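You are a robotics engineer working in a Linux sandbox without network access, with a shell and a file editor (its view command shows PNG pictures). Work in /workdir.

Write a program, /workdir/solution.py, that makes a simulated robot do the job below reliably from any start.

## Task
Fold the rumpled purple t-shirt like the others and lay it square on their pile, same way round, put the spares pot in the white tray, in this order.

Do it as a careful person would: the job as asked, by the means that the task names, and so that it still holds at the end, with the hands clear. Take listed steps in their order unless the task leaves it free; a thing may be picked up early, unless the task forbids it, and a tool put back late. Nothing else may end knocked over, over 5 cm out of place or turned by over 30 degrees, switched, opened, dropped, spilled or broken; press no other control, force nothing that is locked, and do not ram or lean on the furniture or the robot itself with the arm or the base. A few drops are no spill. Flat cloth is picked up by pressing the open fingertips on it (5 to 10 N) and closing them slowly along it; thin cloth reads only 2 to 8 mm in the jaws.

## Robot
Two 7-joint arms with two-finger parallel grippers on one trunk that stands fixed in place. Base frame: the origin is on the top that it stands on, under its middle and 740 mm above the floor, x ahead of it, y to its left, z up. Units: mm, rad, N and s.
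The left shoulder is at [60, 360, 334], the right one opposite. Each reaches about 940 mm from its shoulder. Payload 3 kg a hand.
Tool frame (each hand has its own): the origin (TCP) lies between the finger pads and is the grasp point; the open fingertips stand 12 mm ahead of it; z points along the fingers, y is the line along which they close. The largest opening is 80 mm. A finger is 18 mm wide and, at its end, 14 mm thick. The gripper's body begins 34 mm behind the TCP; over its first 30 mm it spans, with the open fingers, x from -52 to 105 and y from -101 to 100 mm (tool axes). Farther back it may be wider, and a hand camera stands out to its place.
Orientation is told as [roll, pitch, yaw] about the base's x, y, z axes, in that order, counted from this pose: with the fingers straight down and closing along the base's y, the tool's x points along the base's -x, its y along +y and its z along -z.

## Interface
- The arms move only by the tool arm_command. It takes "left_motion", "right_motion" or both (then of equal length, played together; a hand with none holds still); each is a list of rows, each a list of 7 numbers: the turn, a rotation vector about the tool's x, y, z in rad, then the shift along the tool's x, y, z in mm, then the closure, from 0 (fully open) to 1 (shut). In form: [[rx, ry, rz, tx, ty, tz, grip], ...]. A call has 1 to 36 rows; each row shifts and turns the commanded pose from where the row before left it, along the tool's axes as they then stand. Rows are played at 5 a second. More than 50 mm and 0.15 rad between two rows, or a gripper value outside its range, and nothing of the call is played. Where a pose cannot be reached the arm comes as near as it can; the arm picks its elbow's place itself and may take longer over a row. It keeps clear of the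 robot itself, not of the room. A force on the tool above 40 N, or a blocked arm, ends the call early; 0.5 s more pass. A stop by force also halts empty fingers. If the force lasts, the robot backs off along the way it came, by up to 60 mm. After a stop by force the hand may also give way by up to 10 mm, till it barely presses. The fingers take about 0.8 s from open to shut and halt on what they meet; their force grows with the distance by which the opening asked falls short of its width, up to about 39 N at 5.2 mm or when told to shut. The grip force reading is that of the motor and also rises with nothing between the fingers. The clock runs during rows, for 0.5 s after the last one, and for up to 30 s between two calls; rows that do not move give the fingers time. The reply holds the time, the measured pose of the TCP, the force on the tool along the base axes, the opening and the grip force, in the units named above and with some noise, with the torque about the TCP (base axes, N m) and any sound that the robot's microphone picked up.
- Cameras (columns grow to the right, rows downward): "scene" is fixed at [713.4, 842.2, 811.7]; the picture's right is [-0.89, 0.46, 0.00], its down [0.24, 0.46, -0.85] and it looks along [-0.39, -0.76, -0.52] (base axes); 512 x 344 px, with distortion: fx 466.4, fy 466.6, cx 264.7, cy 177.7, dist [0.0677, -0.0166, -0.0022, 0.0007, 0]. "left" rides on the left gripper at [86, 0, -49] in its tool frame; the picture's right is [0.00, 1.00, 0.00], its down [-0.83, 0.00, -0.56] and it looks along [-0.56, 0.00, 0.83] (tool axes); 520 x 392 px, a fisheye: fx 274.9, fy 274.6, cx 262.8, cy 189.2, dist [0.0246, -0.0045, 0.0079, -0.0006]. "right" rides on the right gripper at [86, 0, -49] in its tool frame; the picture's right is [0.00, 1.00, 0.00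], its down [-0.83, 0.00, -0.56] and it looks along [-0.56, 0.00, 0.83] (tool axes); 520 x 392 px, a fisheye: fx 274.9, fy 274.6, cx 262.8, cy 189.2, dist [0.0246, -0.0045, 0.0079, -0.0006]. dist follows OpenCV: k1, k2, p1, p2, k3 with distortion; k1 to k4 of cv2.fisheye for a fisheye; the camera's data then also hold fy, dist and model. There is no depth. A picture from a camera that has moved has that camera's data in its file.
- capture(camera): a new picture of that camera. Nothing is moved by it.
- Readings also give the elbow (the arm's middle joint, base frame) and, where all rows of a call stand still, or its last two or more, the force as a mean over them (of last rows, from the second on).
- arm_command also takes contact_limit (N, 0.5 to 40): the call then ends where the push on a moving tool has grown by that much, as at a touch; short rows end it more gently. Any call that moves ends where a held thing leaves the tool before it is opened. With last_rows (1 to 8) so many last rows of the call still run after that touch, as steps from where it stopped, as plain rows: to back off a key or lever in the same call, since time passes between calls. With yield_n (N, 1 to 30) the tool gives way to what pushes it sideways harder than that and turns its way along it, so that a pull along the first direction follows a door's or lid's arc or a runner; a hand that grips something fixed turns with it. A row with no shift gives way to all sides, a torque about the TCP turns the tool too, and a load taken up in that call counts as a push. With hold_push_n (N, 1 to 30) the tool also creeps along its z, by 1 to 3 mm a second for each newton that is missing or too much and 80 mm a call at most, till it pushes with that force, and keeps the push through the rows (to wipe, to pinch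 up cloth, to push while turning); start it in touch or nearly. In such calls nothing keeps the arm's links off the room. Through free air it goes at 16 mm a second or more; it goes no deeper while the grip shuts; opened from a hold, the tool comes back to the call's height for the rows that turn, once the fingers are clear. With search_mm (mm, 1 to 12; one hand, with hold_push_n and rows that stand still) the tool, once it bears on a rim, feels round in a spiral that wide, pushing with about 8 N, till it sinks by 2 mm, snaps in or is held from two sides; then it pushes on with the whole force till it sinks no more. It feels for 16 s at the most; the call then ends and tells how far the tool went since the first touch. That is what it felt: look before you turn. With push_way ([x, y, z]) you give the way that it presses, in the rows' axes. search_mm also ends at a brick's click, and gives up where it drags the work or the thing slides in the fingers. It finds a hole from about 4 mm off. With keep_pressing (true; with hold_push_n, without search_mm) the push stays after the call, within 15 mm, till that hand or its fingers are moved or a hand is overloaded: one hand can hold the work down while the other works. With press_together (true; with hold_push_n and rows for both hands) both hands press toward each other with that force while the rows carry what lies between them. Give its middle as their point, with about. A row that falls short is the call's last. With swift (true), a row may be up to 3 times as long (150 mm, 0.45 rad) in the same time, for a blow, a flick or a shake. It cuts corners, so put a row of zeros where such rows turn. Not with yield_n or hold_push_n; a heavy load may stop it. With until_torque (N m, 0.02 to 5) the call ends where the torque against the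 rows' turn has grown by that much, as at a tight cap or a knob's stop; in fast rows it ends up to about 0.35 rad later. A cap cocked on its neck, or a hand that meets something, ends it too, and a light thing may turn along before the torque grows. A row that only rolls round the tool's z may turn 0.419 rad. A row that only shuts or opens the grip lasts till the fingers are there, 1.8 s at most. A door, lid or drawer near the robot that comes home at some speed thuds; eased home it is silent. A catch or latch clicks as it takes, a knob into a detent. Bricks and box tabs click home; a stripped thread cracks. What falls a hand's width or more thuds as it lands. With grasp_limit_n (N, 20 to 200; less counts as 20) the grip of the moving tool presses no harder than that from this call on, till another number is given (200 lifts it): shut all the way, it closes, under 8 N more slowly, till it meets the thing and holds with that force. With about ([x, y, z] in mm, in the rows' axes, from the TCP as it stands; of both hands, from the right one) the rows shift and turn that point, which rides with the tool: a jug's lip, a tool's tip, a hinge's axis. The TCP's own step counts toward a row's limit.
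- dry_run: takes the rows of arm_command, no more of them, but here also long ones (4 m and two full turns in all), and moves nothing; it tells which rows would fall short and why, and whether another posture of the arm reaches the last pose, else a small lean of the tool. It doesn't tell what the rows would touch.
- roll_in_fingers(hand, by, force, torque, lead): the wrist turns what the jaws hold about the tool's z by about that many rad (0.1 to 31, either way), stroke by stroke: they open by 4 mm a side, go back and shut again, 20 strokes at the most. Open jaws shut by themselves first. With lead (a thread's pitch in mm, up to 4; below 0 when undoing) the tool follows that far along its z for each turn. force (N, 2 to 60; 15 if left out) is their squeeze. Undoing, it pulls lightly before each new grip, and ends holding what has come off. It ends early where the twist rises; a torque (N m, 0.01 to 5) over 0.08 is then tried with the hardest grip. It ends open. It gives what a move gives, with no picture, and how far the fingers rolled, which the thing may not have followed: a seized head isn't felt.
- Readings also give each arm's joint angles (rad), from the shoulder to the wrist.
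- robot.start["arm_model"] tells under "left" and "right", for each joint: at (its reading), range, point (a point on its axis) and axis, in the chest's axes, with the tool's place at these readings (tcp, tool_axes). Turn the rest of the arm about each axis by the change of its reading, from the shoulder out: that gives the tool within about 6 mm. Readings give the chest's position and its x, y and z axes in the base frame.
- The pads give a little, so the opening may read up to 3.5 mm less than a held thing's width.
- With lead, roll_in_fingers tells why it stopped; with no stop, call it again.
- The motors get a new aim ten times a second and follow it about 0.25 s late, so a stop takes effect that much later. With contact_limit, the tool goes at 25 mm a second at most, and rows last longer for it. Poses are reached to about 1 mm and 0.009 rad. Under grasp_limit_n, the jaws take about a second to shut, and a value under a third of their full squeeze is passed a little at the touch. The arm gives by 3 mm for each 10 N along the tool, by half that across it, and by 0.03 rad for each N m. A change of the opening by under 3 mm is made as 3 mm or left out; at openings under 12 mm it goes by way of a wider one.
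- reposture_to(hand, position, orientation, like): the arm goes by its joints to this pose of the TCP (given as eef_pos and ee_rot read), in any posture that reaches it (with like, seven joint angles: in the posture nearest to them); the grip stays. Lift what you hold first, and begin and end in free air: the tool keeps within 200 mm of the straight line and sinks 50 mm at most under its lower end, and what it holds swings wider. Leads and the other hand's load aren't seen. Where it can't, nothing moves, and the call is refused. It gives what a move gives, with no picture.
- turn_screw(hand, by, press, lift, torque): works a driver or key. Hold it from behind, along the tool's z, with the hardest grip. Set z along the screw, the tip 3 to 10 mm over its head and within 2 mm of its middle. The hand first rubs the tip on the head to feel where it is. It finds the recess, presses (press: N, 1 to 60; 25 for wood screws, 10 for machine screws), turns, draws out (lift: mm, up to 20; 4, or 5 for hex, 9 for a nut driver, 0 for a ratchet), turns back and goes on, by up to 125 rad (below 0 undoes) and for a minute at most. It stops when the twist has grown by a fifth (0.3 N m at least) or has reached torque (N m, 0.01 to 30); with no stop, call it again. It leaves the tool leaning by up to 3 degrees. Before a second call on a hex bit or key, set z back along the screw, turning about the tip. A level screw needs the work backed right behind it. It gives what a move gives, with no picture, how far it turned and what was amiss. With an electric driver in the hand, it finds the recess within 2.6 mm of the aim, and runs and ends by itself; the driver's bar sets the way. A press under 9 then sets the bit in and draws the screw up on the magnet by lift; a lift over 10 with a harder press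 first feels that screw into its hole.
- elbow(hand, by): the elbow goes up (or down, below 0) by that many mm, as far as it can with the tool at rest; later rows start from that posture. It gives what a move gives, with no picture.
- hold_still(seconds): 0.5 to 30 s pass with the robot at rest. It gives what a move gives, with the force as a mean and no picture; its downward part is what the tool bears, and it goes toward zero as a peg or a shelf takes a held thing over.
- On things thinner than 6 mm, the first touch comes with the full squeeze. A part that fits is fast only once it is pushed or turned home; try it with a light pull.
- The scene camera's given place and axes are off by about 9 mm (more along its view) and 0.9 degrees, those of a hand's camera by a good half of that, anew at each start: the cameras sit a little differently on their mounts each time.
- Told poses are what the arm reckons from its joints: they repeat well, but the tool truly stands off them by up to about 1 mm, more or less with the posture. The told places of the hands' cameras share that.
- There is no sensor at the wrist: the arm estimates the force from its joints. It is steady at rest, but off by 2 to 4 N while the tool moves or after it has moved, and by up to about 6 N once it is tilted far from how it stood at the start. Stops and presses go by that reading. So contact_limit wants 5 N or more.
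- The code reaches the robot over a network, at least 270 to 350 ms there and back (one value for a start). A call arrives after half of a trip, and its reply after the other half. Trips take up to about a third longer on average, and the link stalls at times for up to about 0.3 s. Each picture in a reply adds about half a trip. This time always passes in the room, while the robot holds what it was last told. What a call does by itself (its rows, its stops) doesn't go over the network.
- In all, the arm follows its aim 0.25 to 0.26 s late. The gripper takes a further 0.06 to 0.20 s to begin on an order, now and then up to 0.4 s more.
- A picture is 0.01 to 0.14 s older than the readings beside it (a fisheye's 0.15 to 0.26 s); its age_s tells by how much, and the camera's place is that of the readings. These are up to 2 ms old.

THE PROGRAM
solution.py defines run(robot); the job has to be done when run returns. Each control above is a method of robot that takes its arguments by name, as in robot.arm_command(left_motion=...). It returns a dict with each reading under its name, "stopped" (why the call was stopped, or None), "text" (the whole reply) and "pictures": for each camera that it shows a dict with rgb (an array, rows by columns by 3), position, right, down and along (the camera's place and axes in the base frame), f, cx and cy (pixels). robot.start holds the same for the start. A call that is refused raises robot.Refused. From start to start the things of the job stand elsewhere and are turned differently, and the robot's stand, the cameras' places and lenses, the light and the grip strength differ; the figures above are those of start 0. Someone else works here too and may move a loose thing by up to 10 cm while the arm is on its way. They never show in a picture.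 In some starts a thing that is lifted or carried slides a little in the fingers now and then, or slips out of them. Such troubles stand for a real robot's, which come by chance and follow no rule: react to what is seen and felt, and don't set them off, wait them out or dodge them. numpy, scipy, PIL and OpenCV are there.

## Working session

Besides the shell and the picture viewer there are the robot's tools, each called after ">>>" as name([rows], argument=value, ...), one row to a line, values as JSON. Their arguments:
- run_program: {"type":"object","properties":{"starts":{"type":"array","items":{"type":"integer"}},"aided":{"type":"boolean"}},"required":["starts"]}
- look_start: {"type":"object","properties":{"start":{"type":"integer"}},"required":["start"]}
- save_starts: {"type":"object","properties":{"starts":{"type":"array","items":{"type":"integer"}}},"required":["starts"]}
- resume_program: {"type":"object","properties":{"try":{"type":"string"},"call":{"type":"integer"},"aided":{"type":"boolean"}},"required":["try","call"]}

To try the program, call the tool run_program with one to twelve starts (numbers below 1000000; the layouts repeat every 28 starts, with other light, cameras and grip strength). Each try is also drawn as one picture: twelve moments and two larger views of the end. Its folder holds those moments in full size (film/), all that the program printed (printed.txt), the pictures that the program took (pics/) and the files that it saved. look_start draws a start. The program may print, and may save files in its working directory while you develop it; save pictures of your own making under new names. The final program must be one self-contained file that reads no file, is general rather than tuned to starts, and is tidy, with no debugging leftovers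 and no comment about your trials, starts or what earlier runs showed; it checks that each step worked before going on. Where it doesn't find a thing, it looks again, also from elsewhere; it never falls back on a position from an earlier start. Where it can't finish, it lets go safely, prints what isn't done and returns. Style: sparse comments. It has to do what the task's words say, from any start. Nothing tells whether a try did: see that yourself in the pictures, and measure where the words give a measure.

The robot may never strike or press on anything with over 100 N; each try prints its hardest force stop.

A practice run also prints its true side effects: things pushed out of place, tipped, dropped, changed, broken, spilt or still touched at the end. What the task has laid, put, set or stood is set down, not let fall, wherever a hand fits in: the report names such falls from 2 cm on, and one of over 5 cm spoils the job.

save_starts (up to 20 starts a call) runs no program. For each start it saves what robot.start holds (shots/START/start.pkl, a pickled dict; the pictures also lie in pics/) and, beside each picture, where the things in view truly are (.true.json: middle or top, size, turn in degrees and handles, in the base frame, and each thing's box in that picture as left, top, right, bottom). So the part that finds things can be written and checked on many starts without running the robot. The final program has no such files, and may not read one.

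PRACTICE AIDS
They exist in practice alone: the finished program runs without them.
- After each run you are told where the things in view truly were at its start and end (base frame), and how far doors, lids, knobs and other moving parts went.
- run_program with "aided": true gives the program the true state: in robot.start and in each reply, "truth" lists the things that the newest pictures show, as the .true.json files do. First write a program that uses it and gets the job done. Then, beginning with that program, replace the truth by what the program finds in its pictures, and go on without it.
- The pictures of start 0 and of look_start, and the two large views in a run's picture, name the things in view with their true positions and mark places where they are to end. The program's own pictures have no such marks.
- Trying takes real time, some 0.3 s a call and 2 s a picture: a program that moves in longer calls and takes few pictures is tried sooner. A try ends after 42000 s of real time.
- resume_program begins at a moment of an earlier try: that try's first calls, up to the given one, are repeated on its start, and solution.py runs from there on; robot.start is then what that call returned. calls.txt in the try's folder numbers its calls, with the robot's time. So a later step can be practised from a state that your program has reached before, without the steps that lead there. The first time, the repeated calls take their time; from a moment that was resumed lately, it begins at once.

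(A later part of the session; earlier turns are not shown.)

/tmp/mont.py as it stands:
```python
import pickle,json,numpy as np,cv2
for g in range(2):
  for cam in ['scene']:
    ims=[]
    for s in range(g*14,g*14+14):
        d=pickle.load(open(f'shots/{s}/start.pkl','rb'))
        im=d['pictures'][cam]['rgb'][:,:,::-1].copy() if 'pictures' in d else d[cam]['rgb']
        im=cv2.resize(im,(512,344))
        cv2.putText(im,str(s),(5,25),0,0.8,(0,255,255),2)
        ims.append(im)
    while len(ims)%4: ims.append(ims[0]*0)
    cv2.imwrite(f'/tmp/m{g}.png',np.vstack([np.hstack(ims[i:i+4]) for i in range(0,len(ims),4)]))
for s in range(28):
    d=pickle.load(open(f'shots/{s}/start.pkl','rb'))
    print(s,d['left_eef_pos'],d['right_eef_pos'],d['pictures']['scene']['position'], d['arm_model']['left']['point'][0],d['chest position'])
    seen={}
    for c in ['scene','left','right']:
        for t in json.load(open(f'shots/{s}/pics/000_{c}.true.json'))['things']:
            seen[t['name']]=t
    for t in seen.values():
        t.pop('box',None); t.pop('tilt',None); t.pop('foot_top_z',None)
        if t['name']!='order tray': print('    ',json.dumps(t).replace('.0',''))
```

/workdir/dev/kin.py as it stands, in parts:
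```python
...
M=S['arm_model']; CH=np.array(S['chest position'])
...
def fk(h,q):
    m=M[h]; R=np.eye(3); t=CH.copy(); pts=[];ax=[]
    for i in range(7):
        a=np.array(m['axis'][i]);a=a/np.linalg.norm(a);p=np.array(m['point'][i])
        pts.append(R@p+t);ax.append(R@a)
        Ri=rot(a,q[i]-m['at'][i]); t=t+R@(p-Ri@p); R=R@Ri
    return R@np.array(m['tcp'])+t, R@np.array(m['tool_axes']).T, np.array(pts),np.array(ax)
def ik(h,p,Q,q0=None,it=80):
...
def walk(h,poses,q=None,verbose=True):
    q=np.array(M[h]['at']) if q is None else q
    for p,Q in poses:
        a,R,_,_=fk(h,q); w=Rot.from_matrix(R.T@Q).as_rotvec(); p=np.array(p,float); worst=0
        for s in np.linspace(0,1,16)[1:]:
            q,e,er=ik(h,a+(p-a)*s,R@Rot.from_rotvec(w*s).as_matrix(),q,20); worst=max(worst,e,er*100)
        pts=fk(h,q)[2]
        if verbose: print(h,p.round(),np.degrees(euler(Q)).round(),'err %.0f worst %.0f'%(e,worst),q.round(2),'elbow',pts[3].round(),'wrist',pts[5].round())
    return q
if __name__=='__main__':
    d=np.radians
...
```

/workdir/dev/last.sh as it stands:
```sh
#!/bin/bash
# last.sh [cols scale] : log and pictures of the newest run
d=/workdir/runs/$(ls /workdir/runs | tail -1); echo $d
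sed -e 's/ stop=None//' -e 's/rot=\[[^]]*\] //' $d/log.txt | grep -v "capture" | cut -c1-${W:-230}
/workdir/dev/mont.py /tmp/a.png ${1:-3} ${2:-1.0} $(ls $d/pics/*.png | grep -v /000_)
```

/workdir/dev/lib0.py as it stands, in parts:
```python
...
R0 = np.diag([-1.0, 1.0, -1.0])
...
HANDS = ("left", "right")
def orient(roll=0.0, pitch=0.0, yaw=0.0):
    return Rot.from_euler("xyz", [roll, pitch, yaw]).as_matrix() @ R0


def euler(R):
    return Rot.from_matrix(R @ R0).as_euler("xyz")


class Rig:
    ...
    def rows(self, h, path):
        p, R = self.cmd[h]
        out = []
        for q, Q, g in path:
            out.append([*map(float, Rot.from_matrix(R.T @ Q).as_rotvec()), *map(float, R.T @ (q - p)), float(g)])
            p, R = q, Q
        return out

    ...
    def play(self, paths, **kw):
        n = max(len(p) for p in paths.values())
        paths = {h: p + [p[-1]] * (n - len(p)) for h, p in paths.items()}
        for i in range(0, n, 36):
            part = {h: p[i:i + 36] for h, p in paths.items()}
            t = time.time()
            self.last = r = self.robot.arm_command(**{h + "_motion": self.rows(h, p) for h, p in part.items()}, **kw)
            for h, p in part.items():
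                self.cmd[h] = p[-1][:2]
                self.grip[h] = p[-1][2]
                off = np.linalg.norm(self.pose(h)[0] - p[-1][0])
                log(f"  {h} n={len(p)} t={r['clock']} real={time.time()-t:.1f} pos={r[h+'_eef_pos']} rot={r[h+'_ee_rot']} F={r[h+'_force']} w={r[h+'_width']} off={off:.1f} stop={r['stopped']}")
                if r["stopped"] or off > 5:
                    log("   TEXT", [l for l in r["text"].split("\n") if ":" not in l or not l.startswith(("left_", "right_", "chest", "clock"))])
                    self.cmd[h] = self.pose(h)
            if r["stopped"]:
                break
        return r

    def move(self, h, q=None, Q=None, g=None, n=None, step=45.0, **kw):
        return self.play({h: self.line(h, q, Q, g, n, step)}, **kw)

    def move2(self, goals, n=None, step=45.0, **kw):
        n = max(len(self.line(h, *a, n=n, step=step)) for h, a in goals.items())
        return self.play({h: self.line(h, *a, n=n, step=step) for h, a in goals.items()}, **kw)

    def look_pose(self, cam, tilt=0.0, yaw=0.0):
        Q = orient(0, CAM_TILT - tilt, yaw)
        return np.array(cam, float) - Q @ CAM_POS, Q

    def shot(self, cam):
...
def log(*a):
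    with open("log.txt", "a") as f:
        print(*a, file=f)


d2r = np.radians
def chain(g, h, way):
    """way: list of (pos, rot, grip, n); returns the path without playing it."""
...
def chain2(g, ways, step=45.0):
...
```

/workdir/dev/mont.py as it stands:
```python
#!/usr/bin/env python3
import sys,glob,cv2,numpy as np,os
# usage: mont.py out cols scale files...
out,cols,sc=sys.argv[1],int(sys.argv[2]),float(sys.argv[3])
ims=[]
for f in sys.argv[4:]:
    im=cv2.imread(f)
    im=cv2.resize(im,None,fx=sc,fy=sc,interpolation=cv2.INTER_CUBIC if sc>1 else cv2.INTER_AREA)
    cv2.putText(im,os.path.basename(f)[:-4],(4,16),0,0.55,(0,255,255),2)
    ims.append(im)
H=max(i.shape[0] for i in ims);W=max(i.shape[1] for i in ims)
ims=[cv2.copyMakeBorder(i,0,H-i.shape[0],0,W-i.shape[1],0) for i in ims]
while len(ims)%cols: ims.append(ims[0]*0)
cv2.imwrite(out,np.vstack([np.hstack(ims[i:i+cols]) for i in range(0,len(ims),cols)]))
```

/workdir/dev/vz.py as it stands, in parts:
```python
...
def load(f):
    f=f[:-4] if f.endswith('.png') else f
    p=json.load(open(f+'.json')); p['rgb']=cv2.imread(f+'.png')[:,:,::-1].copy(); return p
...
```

View /tmp/a.png

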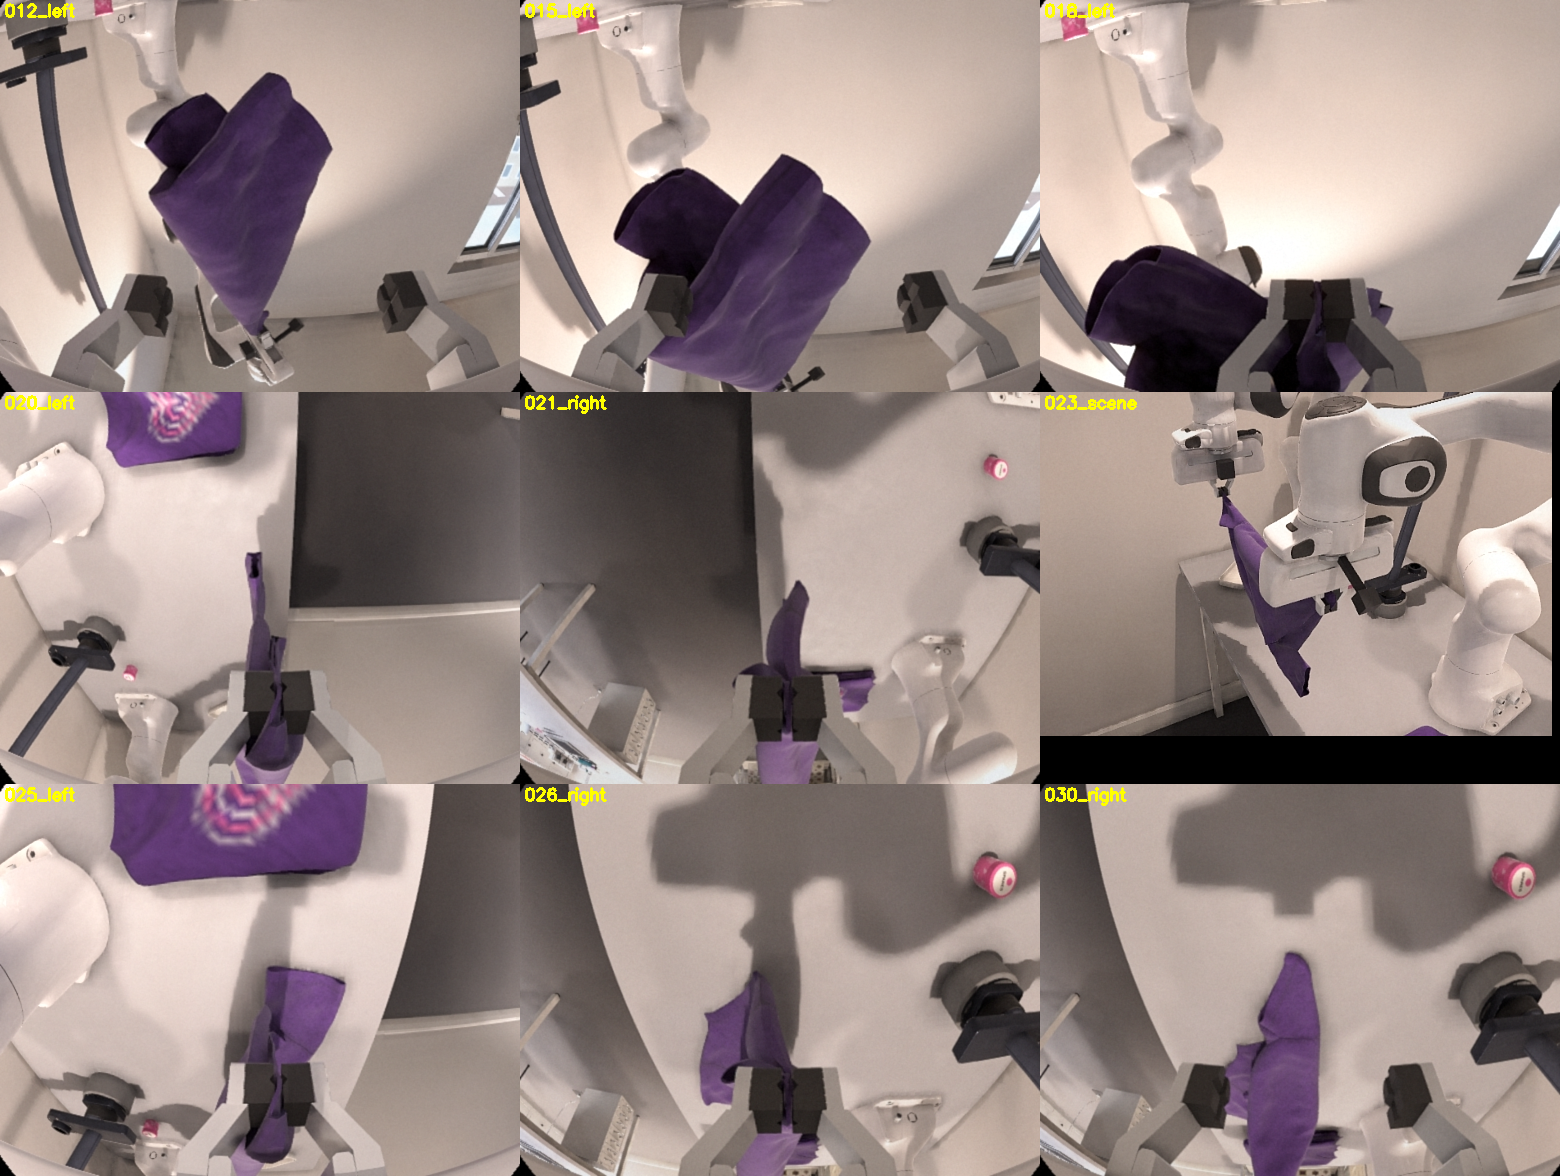

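```bash
cd /workdir/dev; python3 - <<'E'
s=open('lib0.py').read()
s=s.replace('''def euler(R):''','''def tool(yaw=0.0, pitch=0.0, roll=0.0):
    """Degrees: turn about the vertical first, then lean the wrist to +x (pitch) and to -y (roll)."""
    return Rot.from_euler("zyx", [yaw, pitch, roll], degrees=True).as_matrix() @ R0


def euler(R):''')
s=s.replace('''w={r[h+'_width']} off''','''w={r[h+'_width']} q={np.round(r[h+'_joint angles'],1).tolist()} el={np.round(r[h+'_elbow']).tolist()} off''')
s=s.replace('''if ":" not in l or not l.startswith(("left_", "right_", "chest", "clock"))]''','''if "joints allow" not in l and not l.startswith(("left_", "right_", "chest", "clock"))]''')
open('lib0.py','w').write(s)
s=open('kin.py').read()
s=s[:s.index("if __name__")]
s=s.replace("np.degrees(euler(Q)).round(),","Q[:,2].round(1),").replace("'elbow',pts[3].round(),","'upper',pts[2].round(),")
open('kin.py','w').write(s)
E
python3 - <<'E'
from kin import *
print(tool(0,0,30)[:,2], tool(0,30,0)[:,2], tool(90,0,90)[:,2],tool(90,0,90)[:,0])
q=walk('left',[([258,-12,120],tool(-90)),([258,-12,14],tool(-90)),([390,40,660],tool(-90,0,-30)),([420,340,430],tool(-90,30)),([300,340,250],tool(-90,35)),([220,120,80],tool(-90,25)),([380,100,400],tool(0,34)),([430,10,14],tool(-90,15)),([540,300,500],tool(-90,30)),([540,300,150],tool(-90,30)),([230,300,150],tool(-90,35)),([380,300,30],tool(-90,20))])
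q=walk('right',[([420,-300,220],tool(90,0,56)),([390,-100,170],tool(90,0,90)),([390,40,170],tool(90,0,90)),([420,-100,330],tool(90,30)),([240,-100,150],tool(90,35)),([220,-100,80],tool(90,25)),([540,-25,500],tool(90,30)),([540,-25,100],tool(90,30)),([230,-25,70],tool(90,30)),([310,-25,30],tool(90,20))])
E
```

```text
[ 0.         0.5       -0.8660254] [-0.5        0.        -0.8660254] [ 0.00000000e+00  1.00000000e+00 -2.22044605e-16] [-2.22044605e-16 -2.22044605e-16 -1.00000000e+00]
left [258. -12. 120.] [ 0.  0. -1.] err 0 worst 0 [ 0.82  0.06  0.26  2.66 -0.04  0.42 -0.46] upper [ 74. 345. 649.] wrist [219.  67. 327.]
left [258. -12.  14.] [ 0.  0. -1.] err 0 worst 0 [ 0.93  0.41  0.09  2.59 -0.27  0.14 -0.29] upper [136. 258. 623.] wrist [233.  72. 221.]
left [390.  40. 660.] [ 0.  -0.5 -0.9] err 0 worst 0 [ 0.53 -0.41  0.04  1.78  0.45  1.48 -0.97] upper [-48. 423. 624.] wrist [317. 186. 815.]
left [420. 340. 430.] [-0.5  0.  -0.9] err 0 worst 0 [ 0.36 -0.28 -0.28  2.07 -0.02  1.86 -1.46] upper [-23. 391. 637.] wrist [448. 350. 653.]
left [300. 340. 250.] [-0.6 -0.  -0.8] err 0 worst 0 [ 0.34 -0.46 -0.28  2.71 -0.05  1.48 -1.43] upper [-71. 406. 618.] wrist [347. 353. 470.]
left [220. 120.  80.] [-0.4  0.  -0.9] err 0 worst 0 [ 0.81  0.01  0.08  2.85  0.57  0.65 -1.21] upper [ 63. 357. 650.] wrist [233. 151. 302.]
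left [380. 100. 400.] [-0.6  0.  -0.8] err 0 worst 0 [ 0.54 -0.13 -0.01  2.03  0.29  1.77  0.51] upper [ 25. 381. 647.] wrist [432. 143. 615.]
left [430.  10.  14.] [-0.3  0.  -1. ] err 0 worst 0 [ 0.57  0.58  0.15  2.18  0.15  0.6  -1.01] upper [205. 268. 599.] wrist [412.  57. 233.]
left [540. 300. 500.] [-0.5  0.  -0.9] err 0 worst 0 [ 0.17  0.15 -0.08  1.41  0.06  2.11 -1.47] upper [105. 352. 647.] wrist [568. 309. 723.]
left [540. 300. 150.] [-0.5  0.  -0.9] err 0 worst 0 [ 0.18  0.37 -0.08  2.03  0.08  1.27 -1.52] upper [171. 340. 629.] wrist [567. 305. 373.]
left [230. 300. 150.] [-0.6 -0.  -0.8] err 0 worst 0 [ 0.24 -0.39 -0.02  3.    0.13  1.14 -1.44] upper [-57. 389. 626.] wrist [277. 312. 370.]
left [380. 300.  30.] [-0.3  0.  -0.9] err 0 worst 0 [ 0.22  0.27 -0.04  2.69  0.14  0.53 -1.53] upper [141. 342. 639.] wrist [368. 304. 254.]
right [ 420. -300.  220.] [ 0.   0.8 -0.6] err 0 worst 0 [ 0.58 -0.26 -0.81  2.72  0.91  1.07 -2.41] upper [  -8. -405.  639.] wrist [ 361. -435.  390.]
right [ 390. -100.  170.] [ 0.  1. -0.] err 0 worst 0 [ 0.82  0.33 -0.63  2.69  1.82  1.71 -2.92] upper [ 130. -285.  633.] wrist [ 371. -307.  256.]
right [390.  40. 170.] [ 0.  1. -0.] err 0 worst 0 [ 0.99  0.37 -0.42  2.55  2.18  1.55 -2.85] upper [ 123. -264.  629.] wrist [ 364. -167.  254.]
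right [ 420. -100.  330.] [-0.5  0.  -0.9] err 0 worst 0 [ 0.99 -0.03 -0.47  2.08  0.24  1.56 -1.11] upper [  55. -368.  650.] wrist [ 455. -139.  549.]
right [ 240. -100.  150.] [-0.6  0.  -0.8] err 0 worst 0 [ 1.11 -0.08 -0.35  2.69  0.45  1.04 -1.13] upper [  49. -383.  649.] wrist [ 293. -137.  365.]
right [ 220. -100.   80.] [-0.4  0.  -0.9] err 0 worst 0 [ 1.19  0.05 -0.27  2.8   0.6   0.66 -1.2 ] upper [  65. -346.  650.] wrist [ 233. -132.  302.]
right [540. -25. 500.] [-0.5  0.  -0.9] err 0 worst 0 [ 0.76  0.57 -0.48  0.84  0.51  2.25 -1.06] upper [ 183. -242.  601.] wrist [577. -68. 718.]
right [540. -25. 100.] [-0.5  0.  -0.9] err 0 worst 0 [ 0.9   0.73 -0.44  1.65  0.54  1.36 -1.35] upper [ 192. -194.  569.] wrist [569. -45. 322.]
right [230. -25.  70.] [-0.5  0.  -0.9] err 0 worst 0 [ 1.29  0.25 -0.31  2.55  0.72  0.81 -1.22] upper [  81. -285.  640.] wrist [262. -56. 291.]
right [310. -25.  30.] [-0.3 -0.  -0.9] err 0 worst 0 [ 1.25  0.42 -0.34  2.44  0.71  0.66 -1.29] upper [ 100. -238.  623.] wrist [301. -49. 253.]
```

```bash
cd /workdir/dev; cat > e7.py <<'E'

def run(robot):
    g = Rig(robot)
    t = [x for x in robot.start["truth"] if x["name"] == "purple t-shirt"][0]
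    c, s = np.array(t["centre"][:2]), np.array(t["own_corners"][3][:2])
    a = np.arctan2(*(s - c)[::-1]) - np.arctan2(-123, 4)
    p = s + np.array([[np.cos(a), -np.sin(a)], [np.sin(a), np.cos(a)]]) @ [10, 7]
    B = c[1] < -60
    yc = -130 if B else 165
    if g.cmd["right"][0][0] < 250:
        g.move("right", [380, -640, 350])
    g.move2({"right": ([480, -420 if not B else -600, 300], tool(90, 0, 30 if not B else 0)), "left": ([*p, 120], tool(-90 + np.degrees(a)), 0.4)})
    g.play({"left": chain(g, "left", [([*p, 24],), ([*p, 12], None, None, 2), (None, None, 1.0, 4)])})
    g.play(chain2(g, [{"left": ([*p, 150],)}, {"left": ([390, 40, 660], tool(-90, 0, -30)), "right": ([420, -280, 210], tool(90, 0, 56))}]))
    g.shot("right")
    p = np.array(g.truth["own_corners"][1]) + [0, 0, 16]
    g.move("right", p + [0, -90, 0], tool(90, 0, 90))
    g.shot("right")
    p = np.array(g.truth["own_corners"][1]) + [0, 0, 16]
    g.play({"right": chain(g, "right", [(p, None, None, 3), (None, None, 1.0, 2)])})
    D = np.linalg.norm(g.cmd["left"][0] - g.cmd["right"][0]) - 8
    log("D", D)
    ways = []
    m0 = (g.cmd["left"][0] + g.cmd["right"][0]) / 2
    yr = -140 if B else -100
    A = d2r(75)
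    m1 = np.array([430, yr + D / 2 * np.sin(A), 330 + D / 2 * np.cos(A)])
    for s in np.linspace(0, 1, 5)[1:]:
        m = m0 + (m1 - m0) * s
        e = np.array([0, np.sin(A * s), np.cos(A * s)]) * D / 2
        ways.append({"left": (m + e, tool(-90, 30 * s, -30 * (1 - s))), "right": (m - e, tool(90, 30 * s, 90 * (1 - s)))})
    g.play(chain2(g, ways))
    g.shot("right")
    sh = lambda h, d: g.cmd[h][0] + d
    g.play(chain2(g, [{h: (sh(h, [0, 0, -60]),) for h in HANDS}, {h: (sh(h, [-150, 0, -190]),) for h in HANDS},
                      {"right": ([220, yr, 80], tool(90, 25)), "left": ([230, yr + 220, 130], tool(-90, 30))}], step=40))
    g.play({"left": chain(g, "left", [(None, None, 0.4, 2), (sh("left", [60, 0, 100]),), g.look_pose([370, yr + 190, 420]) + (0.4,)])})
    g.shot("left")
    q = np.array(g.truth["own_corners"][2])[:2]
    u = np.array(g.truth["centre"])[:2] - q
    q = q + 12 * u / np.linalg.norm(u)
    g.play({"left": chain(g, "left", [([*q, 100], tool(-90)), ([*q, 24],), ([*q, 12], None, None, 2), (None, None, 1.0, 4)])})
    g.play(chain2(g, [{"left": ([*q, 120],)}, {"left": ([420, yc + 150, 520], tool(-90, 30)), "right": ([420, yc - 170, 520], tool(90, 30))}]))
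    g.shot("left"); g.shot("scene")
E
cat lib0.py cam.py e7.py > ../solution.py; rm /tmp/a.png
```

```text
(no output)
```

>>> run_program(starts=[3], aided=true)

```text
start 3: the program ran to its end; ended at 53 s after 16 calls; force stops 0; side effects: order tee is still touched; picture: runs/010_start3/film.png
truly, at the start (base frame, mm): purple t-shirt middle [279.0, 13.0, 22.0], its own corners (two of the hem, then the upper outer ends) [[334.0, 13.0, 3.0], [273.0, 9.0, 2.0], [275.0, 83.0, 1.0], [270.0, -110.0, 2.0]], the middle of its top edge [222.0, 0.0, 2.0], 22% lying open; spares pot middle [64.0, -194.0, 17.0], turned -101.0 degrees; order tray top [256.0, -355.0, 4.0], turned 148.0 degrees; white tray middle [256.0, -355.0, 11.0], turned 148.0 degrees
truly, at the end (base frame, mm): purple t-shirt middle [422.0, 302.0, 396.0], its own corners (two of the hem, then the upper outer ends) [[429.0, 232.0, 245.0], [399.0, 320.0, 211.0], [374.0, 294.0, 397.0], [371.0, 317.0, 476.0]], the middle of its top edge [428.0, 230.0, 397.0], 10% lying open; spares pot middle [64.0, -194.0, 17.0], turned -101.0 degrees; order tray top [256.0, -355.0, 4.0], turned 148.0 degrees
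```

```bash
cd /workdir/dev; ./last.sh
```

```text
/workdir/runs/010_start3
  right n=13 t=3.1 real=1.8 pos=[409.9, -385.7, 327.5] F=[-0.1, 1.4, -2.4] w=80.2 q=[0.2, -0.7, -0.4, 2.7, 0.1, 1.0, -0.9] el=[-77.0, -414.0, 625.0] off=82.7 stop=stopped in row 8 (right hand): the arm was blocked (forearm on some
   TEXT ['the right forearm leant on something, up to 48 N', 'hardest press of base, trunk or arm so far: 47 N', 'stops so far: 1', 'stopped in row 8 (right hand): the arm was blocked (forearm on something outside); the commanded 
  left n=13 t=3.1 real=1.8 pos=[418.7, -86.2, 204.4] F=[-1.8, 0.3, -0.5] w=60.0 q=[0.6, 0.2, 0.3, 2.1, -0.1, 0.8, 0.1] el=[172.0, 253.0, 622.0] off=162.8 stop=stopped in row 8 (right hand): the arm was blocked (forearm on somethin
   TEXT ['the right forearm leant on something, up to 48 N', 'hardest press of base, trunk or arm so far: 47 N', 'stops so far: 1', 'stopped in row 8 (right hand): the arm was blocked (forearm on something outside); the commanded 
  left n=12 t=16.6 real=105.0 pos=[281.4, -105.5, 17.4] F=[1.9, -1.6, 11.6] w=4.2 q=[0.9, 0.5, 0.2, 2.3, -0.3, 0.3, 0.5] el=[194.0, 169.0, 562.0] off=5.6
   TEXT ['hardest press of base, trunk or arm so far: 47 N', 'stops so far: 1']
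  left n=16 t=19.4 real=20.9 pos=[294.1, -84.7, 206.9] F=[0.9, -1.6, -0.1] w=1.5 q=[0.7, 0.0, 0.4, 2.4, -0.0, 0.6, 0.2] el=[105.0, 282.0, 648.0] off=479.6 stop=stopped in row 6 (right hand): the arm was blocked (forearm on somethi
   TEXT ['the right forearm leant on something, up to 48 N', 'hardest press of base, trunk or arm so far: 47 N', 'stops so far: 2', 'stopped in row 6 (right hand): the arm was blocked (forearm on something outside); the commanded 
  right n=16 t=19.4 real=20.9 pos=[411.6, -374.2, 312.9] F=[-0.1, 0.9, 0.2] w=80.2 q=[0.2, -0.7, -0.4, 2.8, 0.2, 0.9, -1.1] el=[-72.0, -415.0, 627.0] off=139.8 stop=stopped in row 6 (right hand): the arm was blocked (forearm on so
   TEXT ['the right forearm leant on something, up to 48 N', 'hardest press of base, trunk or arm so far: 47 N', 'stops so far: 2', 'stopped in row 6 (right hand): the arm was blocked (forearm on something outside); the commanded 
       [[339.0, 5.0, 2.0], [272.0, 5.0, 2.0], [276.0, 82.0, 1.0], [292.0, -83.0, 188.0]] neck [231.0, -19.0, 5.0] open 0.21 top 195.0
  right n=11 t=22.1 real=13.3 pos=[400.1, -352.1, 288.4] F=[1.5, -0.3, 0.1] w=80.2 q=[0.2, -0.7, -0.4, 2.9, 0.3, 0.9, -1.2] el=[-76.0, -416.0, 626.0] off=401.1 stop=stopped in row 3 (right hand): the arm was blocked (forearm on so
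   TEXT ['the right forearm leant on something, up to 49 N', 'hardest press of base, trunk or arm so far: 47 N', 'stops so far: 3', 'stopped in row 3 (right hand): the arm was blocked (forearm on something outside); the commanded 
       [[339.0, 5.0, 2.0], [272.0, 5.0, 1.0], [276.0, 82.0, 1.0], [292.0, -83.0, 188.0]] neck [231.0, -19.0, 5.0] open 0.21 top 195.0
  right n=13 t=24.9 real=14.4 pos=[342.3, -192.3, 166.2] F=[1.4, 0.6, -1.7] w=80.2 q=[0.2, -0.4, 0.5, 3.0, 1.3, 0.4, -1.5] el=[-5.0, -333.0, 653.0] off=257.2
   TEXT ['right hand out of reach, approached as far as the arm can: row 6 (row 6: the arm would meet the other arm; short by 42.0 mm and 0.0 rad)', 'hardest press of base, trunk or arm so far: 47 N', 'stops so far: 3']
D 116.72966768175084
  left n=20 t=31.1 real=60.0 pos=[428.8, 13.1, 360.8] F=[0.4, -2.1, -1.4] w=1.5 q=[-0.6, 0.6, 1.5, 1.8, -0.2, 1.6, -0.5] el=[262.0, 404.0, 587.0] off=1.4
  right n=20 t=31.1 real=60.0 pos=[430.5, -100.4, 330.3] F=[1.3, -1.1, -0.1] w=0.0 q=[0.1, -0.0, 0.4, 2.0, 0.2, 1.6, -1.1] el=[132.0, -320.0, 650.0] off=0.7
       [[348.0, 0.0, 2.0], [281.0, -1.0, 2.0], [276.0, 78.0, 1.0], [421.0, 17.0, 343.0]] neck [372.0, -24.0, 92.0] open 0.17 top 350.0
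  left n=11 t=34.6 real=24.4 pos=[229.3, 120.3, 129.5] F=[0.8, -2.0, -0.1] w=1.5 q=[-1.1, 0.6, 1.6, 2.8, -0.4, 0.9, -0.5] el=[222.0, 483.0, 590.0] off=0.9
  right n=11 t=34.6 real=24.4 pos=[219.7, -100.4, 80.1] F=[1.4, -1.5, -1.3] w=0.0 q=[0.3, 0.1, 0.6, 2.8, 0.5, 0.6, -1.2] el=[126.0, -290.0, 646.0] off=0.5
  left n=18 t=39.5 real=15.0 pos=[412.9, 89.4, 331.3] F=[-0.4, 0.2, -1.5] w=47.5 q=[-1.0, 0.2, 1.5, 2.0, 0.2, 1.6, 0.6] el=[159.0, 359.0, 645.0] off=1.2
       [[352.0, -1.0, 1.0], [281.0, -2.0, 1.0], [275.0, 78.0, 1.0], [225.0, 98.0, 3.0]] neck [375.0, -28.0, 28.0] open 0.21 top 76.0
  left n=21 t=46.6 real=49.2 pos=[289.2, 70.2, 22.8] F=[6.1, 0.0, 35.4] w=8.0 q=[0.1, 0.4, 0.5, 2.7, -1.2, 0.2, 0.2] el=[248.0, 295.0, 593.0] off=11.6
   TEXT ['hardest press of base, trunk or arm so far: 47 N', 'stops so far: 3']
  left n=14 t=51.5 real=64.6 pos=[429.2, 312.0, 506.6] F=[-0.4, -0.3, 0.5] w=6.5 q=[-1.5, 0.8, 2.1, 1.8, -0.3, 2.2, -0.8] el=[154.0, 544.0, 587.0] off=16.5
   TEXT ['hardest press of base, trunk or arm so far: 47 N', 'stops so far: 3']
  right n=14 t=51.5 real=64.6 pos=[420.5, -5.9, 520.0] F=[1.2, -3.3, -2.1] w=0.0 q=[0.2, 0.1, 0.4, 1.4, 0.3, 2.0, -0.8] el=[166.0, -298.0, 637.0] off=1.0
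       [[429.0, 229.0, 245.0], [395.0, 317.0, 211.0], [373.0, 294.0, 397.0], [371.0, 317.0, 477.0]] neck [427.0, 229.0, 397.0] open 0.1 top 519.0
       [[433.0, 234.0, 244.0], [393.0, 320.0, 211.0], [374.0, 294.0, 397.0], [371.0, 317.0, 476.0]] neck [430.0, 230.0, 397.0] open 0.1 top 519.0
```

View /tmp/a.png

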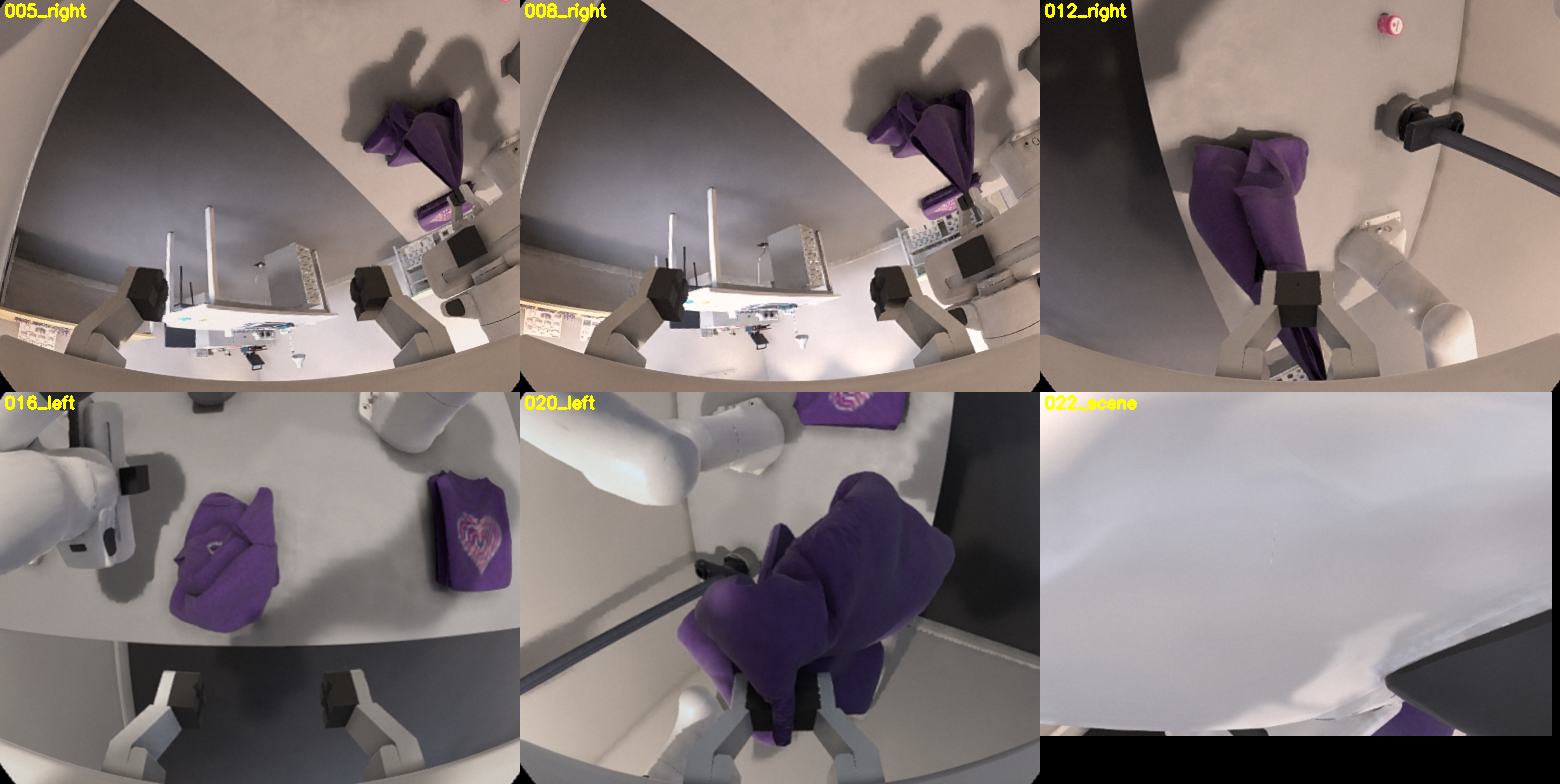

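```bash
cd /workdir/dev; cat > fake.py <<'E'
"""Kinematic stand-in for the robot: replays a program's motions and prints clearances."""
import pickle,json,sys,numpy as np
import kin
from kin import fk,ik,Rot,euler,orient
def spheres(h,q):
    p,R,pts,ax=fk(h,q); S,U,E,W,J=pts[1],pts[2],pts[3],pts[5],pts[6]
    a5=ax[4]*np.sign(ax[4]@(W-E)); F=W-384*a5
    o={'U':(U,62),'Um':((S+U)/2,62),'E':(E,68),'F':(F,60),'Fm':((F+W)/2,55),'W':(W,62),'W2':(W-90*a5,65),'J':(J,52),'J2':(J-R[:,2]*50,48),'fl':(p-R[:,2]*130,46)}
    for k,y in enumerate((-75,-35,0,35,75)): o['h%d'%k]=(p+R@[0,y,-60],27)
    o['box']=(p+R@[-36,0,-55],18); o['cam']=(p+R@[88,0,-50],18)
    return o
class Fake:
    class Refused(Exception): pass
    def __init__(s,n,typeB=None):
        s.start=pickle.load(open(f'/workdir/shots/{n}/start.pkl','rb'))
        s.start['truth']=json.load(open(f'/workdir/shots/{n}/pics/000_scene.true.json'))['things']
        s.B=s.start['truth'][0]['centre'][1]<-60
        s.q={h:np.array(s.start[h+'_joint angles']) for h in ('left','right')}
        s.cmd={h:(np.array(s.start[h+'_eef_pos']),orient(*s.start[h+'_ee_rot'])) for h in s.q}
        s.g={h:0 for h in s.q}; s.t=0; s.n=0
    def margins(s):
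        m={}; sp={h:spheres(h,s.q[h]) for h in s.q}; py=185 if s.B else 485
        def put(k,v):
            m[k]=min(m.get(k,1e9),v)
        for h,o in sp.items():
            by=360 if h=='left' else -360
            for k,(c,r) in o.items():
                put(h[0]+':back',c[0]-r+200); put(h[0]+':side',c[1]-r+(845 if s.B else 545))
                put(h[0]+':table:'+k,np.hypot(max(0,c[0]-468),max(0,c[2]))-r)
                put(h[0]+':pile:'+k,np.linalg.norm(np.maximum(0,[abs(c[0]-273)-118,abs(c[1]-py)-98,c[2]-42]))-r)
                put(h[0]+':post:'+k,np.hypot(c[0],c[1])-r-(62 if c[2]<160 else 25))
                if k not in('U','Um','E','F','Fm','W2'): put(h[0]+':own:'+k,np.linalg.norm([c[0]-60,c[1]-by,max(0,c[2]-400)])-r-75)
                if h=='left':
                    for k2,(c2,r2) in sp['right'].items(): put('arms:'+k+'-'+k2,np.linalg.norm(c-c2)-r-r2)
            rg=np.array(kin.M[h]['range'])
            for j in range(7): put(h[0]+':j%d'%(j+1),min(s.q[h][j]-rg[j,0],rg[j,1]-s.q[h][j])*200)
        return m
    def reply(s):
        r={'clock':round(s.t,1),'stopped':None,'text':'','pictures':{}}
        for h in s.q:
            p,R,pts,_=fk(h,s.q[h]); r.update({h+'_eef_pos':p.round(1).tolist(),h+'_ee_rot':euler(R).tolist(),h+'_force':[0,0,0],h+'_width':max(3,80*(1-s.g[h])),h+'_joint angles':s.q[h].tolist(),h+'_elbow':pts[3].tolist()})
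        return r
    def arm_command(s,left_motion=None,right_motion=None,**kw):
        mo={h:m for h,m in(('left',left_motion),('right',right_motion)) if m}; n=len(list(mo.values())[0]); worst={}; s.n+=1
        for i in range(n):
            for h,m in mo.items():
                p,R=s.cmd[h]; r=np.array(m[i]); s.cmd[h]=p+R@r[3:6],R@Rot.from_rotvec(r[:3]).as_matrix(); s.g[h]=r[6]
                lim=3 if kw.get('swift') else 1
                assert np.linalg.norm(r[3:6])<=50*lim and np.linalg.norm(r[:3])<=.15*lim,(h,i,r)
                s.q[h],e,er=ik(h,*s.cmd[h],s.q[h],15); worst[h[0]+':reach']=min(worst.get(h[0]+':reach',99),99 if e<3 and er<.02 else -max(e,er*100))
            for k,v in s.margins().items(): worst[k]=min(worst.get(k,1e9),v)
        s.t+=n*.2+.8
        grp={}
        for k,v in worst.items():
            kk=':'.join(k.split(':')[:(1 if k.startswith('arms') else 2)])
            if v<(12 if 'table' in k or 'pile' in k else 35) and v<grp.get(kk,(0,1e9))[1]: grp[kk]=(k,v)
        print(s.n,'t=%.0f'%s.t,' '.join('%s %s'%(h[0],s.cmd[h][0].round().astype(int).tolist()) for h in mo),' '.join('%s=%.0f'%x for x in grp.values()))
        return s.reply()
    def hold_still(s,seconds): s.t+=seconds; return s.reply()
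    def capture(s,camera):
        s.n+=1; s.t+=.4; t=dict(s.start['truth'][0]); t.update(s.script.pop(0) if s.script else {})
        return {'pictures':{camera:s.start['pictures'][camera]},'truth':[t]}
    script=[]
E
python3 - <<'E'
s=open('lib0.py').read()
s=s.replace('''            if r["stopped"]:
                break
''','''                    if (r["stopped"] and "contact_limit" not in kw) or "out of reach" in r["text"]:
                        raise RuntimeError(str(r["stopped"]) + r["text"][-400:])
            if r["stopped"]:
                break
''')
s=s.replace('''        for q, Q, g in path:
            out.append(''','''        for i, (q, Q, g) in enumerate(path):
            if np.linalg.norm(q - p) < 0.3 and i < len(path) - 1:
                q = q + Q[:, 0] * (0.3 if i % 2 else -0.3)
            out.append(''')
open('lib0.py','w').write(s)
s=open('e7.py').read()
s=s.replace('''    if g.cmd["right"][0][0] < 250:
        g.move("right", [380, -640, 350])
    g.move2({"right": ([480, -420 if not B else -600, 300], tool(90, 0, 30 if not B else 0)), "left": ([*p, 120], tool(-90 + np.degrees(a)), 0.4)})
''','''    if g.cmd["right"][0][0] < 250:
        g.move("right", [400, -680, 350], tool(0, 10))
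    g.play(chain2(g, [{"right": ([540, -420, 320], tool(20, 15))}, {"right": ([560, -330, 280], tool(90, 20, 30)), "left": ([*p, 120], tool(-90 + np.degrees(a)), 0.4)}]))
''').replace('"right": ([420, -280, 210], tool(90, 0, 56))','"right": ([520, -230, 210], side(25, 56))').replace('''
def run(robot):''','''
def side(az, lean):
    return Rot.from_euler("z", az, degrees=True).as_matrix() @ tool(90, 0, lean)


def run(robot):''')
open('e7.py','w').write(s)
E
cat lib0.py cam.py e7.py > ../solution.py; cat > fk.py <<'E'
import sys,os,runpy,warnings; warnings.simplefilter('ignore')
from fake import *
os.chdir('/tmp')
for n in map(int,sys.argv[2:]):
    f=Fake(n); f.script=eval(sys.argv[1]); print('start',n); runpy.run_path('/workdir/solution.py')['run'](f)
E
python3 fk.py "[{'own_corners':[[0,0,0],[420,50,160],[0,0,0]]}]*3+[{'own_corners':[[0,0,0],[420,50,160],[430,10,0]],'centre':[300,50,0]}]" 3 4
```

```text
start 3
1 t=4 l [281, -104, 120] r [560, -330, 280] r:back=-8 r:side=28
2 t=7 l [281, -104, 12] 
3 t=11 l [390, 40, 660] r [520, -230, 210] 
5 t=14 r [420, -40, 176] 
7 t=16 r [420, 50, 176] 
8 t=20 l [430, 361, 453] r [430, -100, 330] 
10 t=24 l [230, 120, 130] r [220, -100, 80] l:back=17 l:j4=28
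11 t=28 l [414, 90, 331] 
13 t=34 l [419, 14, 12] 
14 t=37 l [420, 315, 520] r [420, -5, 520] 
start 4
1 t=2 r [400, -680, 350] 
2 t=7 l [304, -240, 120] r [560, -330, 280] 
3 t=10 l [304, -240, 12] 
4 t=14 l [390, 40, 660] r [520, -230, 210] 
6 t=16 r [420, -40, 176] 
8 t=19 r [420, 50, 176] 
9 t=23 l [430, 321, 453] r [430, -140, 330] 
11 t=27 l [230, 80, 130] r [220, -140, 80] l:back=26 r:j4=28
12 t=31 l [414, 50, 331] r:j4=28
14 t=36 l [419, 14, 12] r:j4=28
15 t=40 l [420, 20, 520] r [420, -300, 520] r:j4=26
```

```bash
cd /workdir/dev; python3 - <<'E'
s=open('e7.py').read()
s=s[:s.index('    g.play(chain2(g, [{"left": ([*q, 120],)}')]
s+='''    yl, yr = yc + 140, yc - 195
    def both(x, z, dx=0, dz=77, t=30):
        return {"left": ([x + dx, yl, z + dz], tool(-90, t)), "right": ([x, yr, z], tool(90, t))}
    g.play(chain2(g, [{"left": ([*q, 120],)}, both(450, 470)]))
    g.shot("left"); g.shot("scene")
    xf = 245
    g.play(chain2(g, [both(560, 440), both(560, 150)]))
    g.shot("scene")
    g.play(chain2(g, [both(xf - 5, 150), both(xf - 10, 85, -5)], step=35))
    g.shot("scene")
    g.play(chain2(g, [both(xf + 15, 65, 35, 65, 25), both(xf + 45, 45, 60, 40, 20), both(xf + 58, 25, 77, 0, 15)], step=20))
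    g.shot("scene")
    g.play(chain2(g, [{"left": (None, None, 0.55), "right": (None, None, 0.55), "n": 4}, {h: (g.cmd[h][0] + [10, 0, 90],) for h in HANDS},
                      {"left": g.look_pose([380, yc, 420]), "right": ([450, yc - 450, 300],)}]))
    g.shot("left")
    g.move("left", *g.look_pose([620, yc, 250], tilt=-0.7))
    g.shot("left")
'''
open('e7.py','w').write(s)
E
cat lib0.py cam.py e7.py > ../solution.py; python3 fk.py "[{'own_corners':[[0,0,0],[420,50,160],[0,0,0]]}]*3+[{'own_corners':[[0,0,0],[420,50,160],[430,10,0]],'centre':[300,50,0]}]" 3 | tail -8; rm /tmp/a.png
```

```text
11 t=28 l [414, 90, 331] 
13 t=34 l [419, 14, 12] 
14 t=37 l [450, 305, 547] r [450, -30, 470] 
17 t=41 l [560, 305, 227] r [560, -30, 150] 
19 t=45 l [230, 305, 162] r [235, -30, 85] l:back=3 l:j4=5
21 t=48 l [380, 305, 25] r [303, -30, 25] l:back=34 l:j4=10
23 t=53 l [424, 165, 331] r [450, -285, 300] 
25 t=56 l [596, 165, 154] l:reach=-14 l:j1=8 l:j3=21
```

>>> run_program(starts=[3], aided=true)

```text
start 3: the program crashed; ended at 44 s after 13 calls; force stops 1, the hardest at 50 N; side effects: order tee is still touched; picture: runs/011_start3/film.png
truly, at the start (base frame, mm): purple t-shirt middle [279.0, 13.0, 22.0], its own corners (two of the hem, then the upper outer ends) [[334.0, 13.0, 3.0], [273.0, 9.0, 2.0], [275.0, 83.0, 1.0], [270.0, -110.0, 2.0]], the middle of its top edge [222.0, 0.0, 2.0], 22% lying open; spares pot middle [64.0, -194.0, 17.0], turned -101.0 degrees; order tray top [256.0, -355.0, 4.0], turned 148.0 degrees; white tray middle [256.0, -355.0, 11.0], turned 148.0 degrees
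truly, at the end (base frame, mm): purple t-shirt middle [267.0, 123.0, 18.0], its own corners (two of the hem, then the upper outer ends) [[223.0, 88.0, 1.0], [218.0, -121.0, 67.0], [427.0, 131.0, 6.0], [217.0, 76.0, 32.0]], the middle of its top edge [242.0, 307.0, 2.0], 37% lying open; spares pot middle [64.0, -194.0, 17.0], turned -101.0 degrees; order tray top [256.0, -355.0, 4.0], turned 148.0 degrees; white tray middle [256.0, -355.0, 11.0], turned 148.0 degrees; folded purple t-shirt middle [265.0, 481.0, 10.0], turned 89.0 degrees; folded purple t-shirt middle [275.0, 485.0, 31.0], turned 91.0 degrees
Traceback (most recent call last):
  File "solution.py", line 219, in run
    g.play({"left": chain(g, "left", [([*q, 100], tool(-90)), ([*q, 24],), ([*q, 12], None, None, 2), (None, None, 1.0, 4)])})
    ~~~~~~^^^^^^^^^^^^^^^^^^^^^^^^^^^^^^^^^^^^^^^^^^^^^^^^^^^^^^^^^^^^^^^^^^^^^^^^^^^^^^^^^^^^^^^^^^^^^^^^^^^^^^^^^^^^^^^^^^^^
  File "solution.py", line 71, in play
    raise RuntimeError(str(r["stopped"]) + r["text"][-400:])
RuntimeError: stopped in row 18 (left hand): the force on the tool passed its limit at 50 N (the readings are from after the stop); the commanded pose is now the measured one55]
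right_elbow: [125.0, -289.0, 646.0]
left joints allow a turn about the tool's z of: [3.491, -3.84]
chest position: [-0.2, -0.0, 333.9]
chest axes: [[1.0, 0.0, 0.0], [0.0, 1.0, 0.0], [0.0, 0.0, 1.0]]
stops so far: 1, the hardest at 50 N
stopped in row 18 (left hand): the force on the tool passed its limit at 50 N (the readings are from after the stop); the commanded pose is now the measured one
```

```bash
cd /workdir/dev; W=170 ./last.sh 4 0.9
```

```text
/workdir/runs/011_start3
  left n=18 t=4.8 real=2.4 pos=[280.3, -103.4, 119.6] F=[0.2, -1.3, 0.2] w=47.1 q=[0.7, 0.3, 0.4, 2.3, -0.2, 0.5, -0.4] el=[166.0, 232.0, 615.0] off=0.9
  right n=18 t=4.8 real=2.4 pos=[560.2, -330.2, 280.1] F=[2.8, -3.4, 0.5] w=80.2 q=[0.0, 0.2, -0.1, 2.0, 0.5, 1.5, -2.0] el=[192.0, -369.0, 633.0] off=0.3
  left n=9 t=13.5 real=41.6 pos=[281.3, -104.6, 14.3] F=[0.3, 0.5, 8.7] w=4.2 q=[0.8, 0.6, 0.3, 2.3, -0.5, 0.3, -0.2] el=[211.0, 176.0, 558.0] off=2.4
  left n=17 t=17.8 real=28.9 pos=[390.1, 40.3, 660.1] F=[0.2, -0.4, -0.8] w=4.2 q=[0.5, -0.4, 0.1, 1.8, 0.5, 1.5, -1.0] el=[14.0, 377.0, 657.0] off=0.3
  right n=17 t=17.8 real=28.9 pos=[519.5, -229.8, 210.3] F=[3.8, -1.7, -0.9] w=80.2 q=[-0.0, 0.2, -0.0, 2.2, 0.9, 1.4, -2.5] el=[214.0, -363.0, 622.0] off=0.6
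       [[389.0, 50.0, 302.0], [404.0, 13.0, 152.0], [341.0, 92.0, 188.0], [389.0, 29.0, 650.0]] neck [362.0, 18.0, 408.0] open 0.16 top 667.0
  right n=6 t=20.4 real=9.1 pos=[403.4, -77.1, 168.6] F=[1.8, -0.7, -0.4] w=80.2 q=[0.0, 0.3, 0.2, 2.6, 1.8, 1.5, -2.9] el=[230.0, -338.0, 612.0] off=0.9
       [[387.0, 54.0, 302.0], [402.0, 16.0, 152.0], [336.0, 94.0, 188.0], [389.0, 29.0, 650.0]] neck [361.0, 20.0, 408.0] open 0.15 top 667.0
  right n=5 t=23.9 real=16.1 pos=[402.4, 16.9, 168.9] F=[3.1, -0.4, -0.4] w=2.7 q=[0.2, 0.4, 0.3, 2.5, 2.0, 1.4, -2.9] el=[240.0, -304.0, 601.0] off=1.3
D 484.7311640235474
  left n=16 t=28.0 real=35.2 pos=[430.6, 368.6, 455.2] F=[-1.0, -2.4, -0.9] w=4.2 q=[0.3, -0.2, -0.3, 2.0, -0.0, 1.9, -1.5] el=[66.0, 383.0, 660.0] off=0.8
  right n=16 t=28.0 real=35.2 pos=[430.5, -100.0, 330.2] F=[1.0, 0.9, -1.7] w=2.7 q=[0.2, -0.0, 0.3, 2.0, 0.2, 1.6, -1.1] el=[132.0, -321.0, 650.0] off=0.5
       [[383.0, 139.0, 227.0], [429.0, -118.0, 314.0], [424.0, 125.0, 71.0], [423.0, 363.0, 444.0]] neck [379.0, 326.0, 221.0] open 0.19 top 457.0
  left n=15 t=33.0 real=38.1 pos=[231.4, 119.5, 129.6] F=[0.4, 0.3, 0.3] w=4.2 q=[0.7, -0.1, 0.0, 2.8, 0.5, 0.9, -1.2] el=[92.0, 326.0, 657.0] off=1.5
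  right n=15 t=33.0 real=38.1 pos=[220.1, -99.5, 80.8] F=[1.7, -0.8, -1.4] w=2.7 q=[0.4, 0.0, 0.5, 2.8, 0.5, 0.6, -1.2] el=[125.0, -289.0, 646.0] off=0.9
  left n=18 t=38.8 real=42.4 pos=[415.1, 89.8, 330.9] F=[0.7, -0.2, 0.1] w=48.3 q=[0.5, 0.0, 0.0, 2.0, 0.3, 1.6, 0.5] el=[136.0, 316.0, 649.0] off=1.3
       [[221.0, 88.0, 1.0], [218.0, -121.0, 67.0], [423.0, 131.0, 7.0], [215.0, 76.0, 33.0]] neck [239.0, 309.0, 2.0] open 0.36 top 95.0
  left n=21 t=44.2 real=41.2 pos=[412.4, 129.5, 14.4] F=[-0.1, -0.9, 3.0] w=35.3 q=[0.5, 0.4, 0.0, 2.6, -0.0, 0.1, -1.0] el=[232.0, 255.0, 591.0] off=2.9 stop=stopped in 
   TEXT ['stops so far: 1, the hardest at 50 N', 'stopped in row 18 (left hand): the force on the tool passed its limit at 50 N (the readings are from after the stop); th
```

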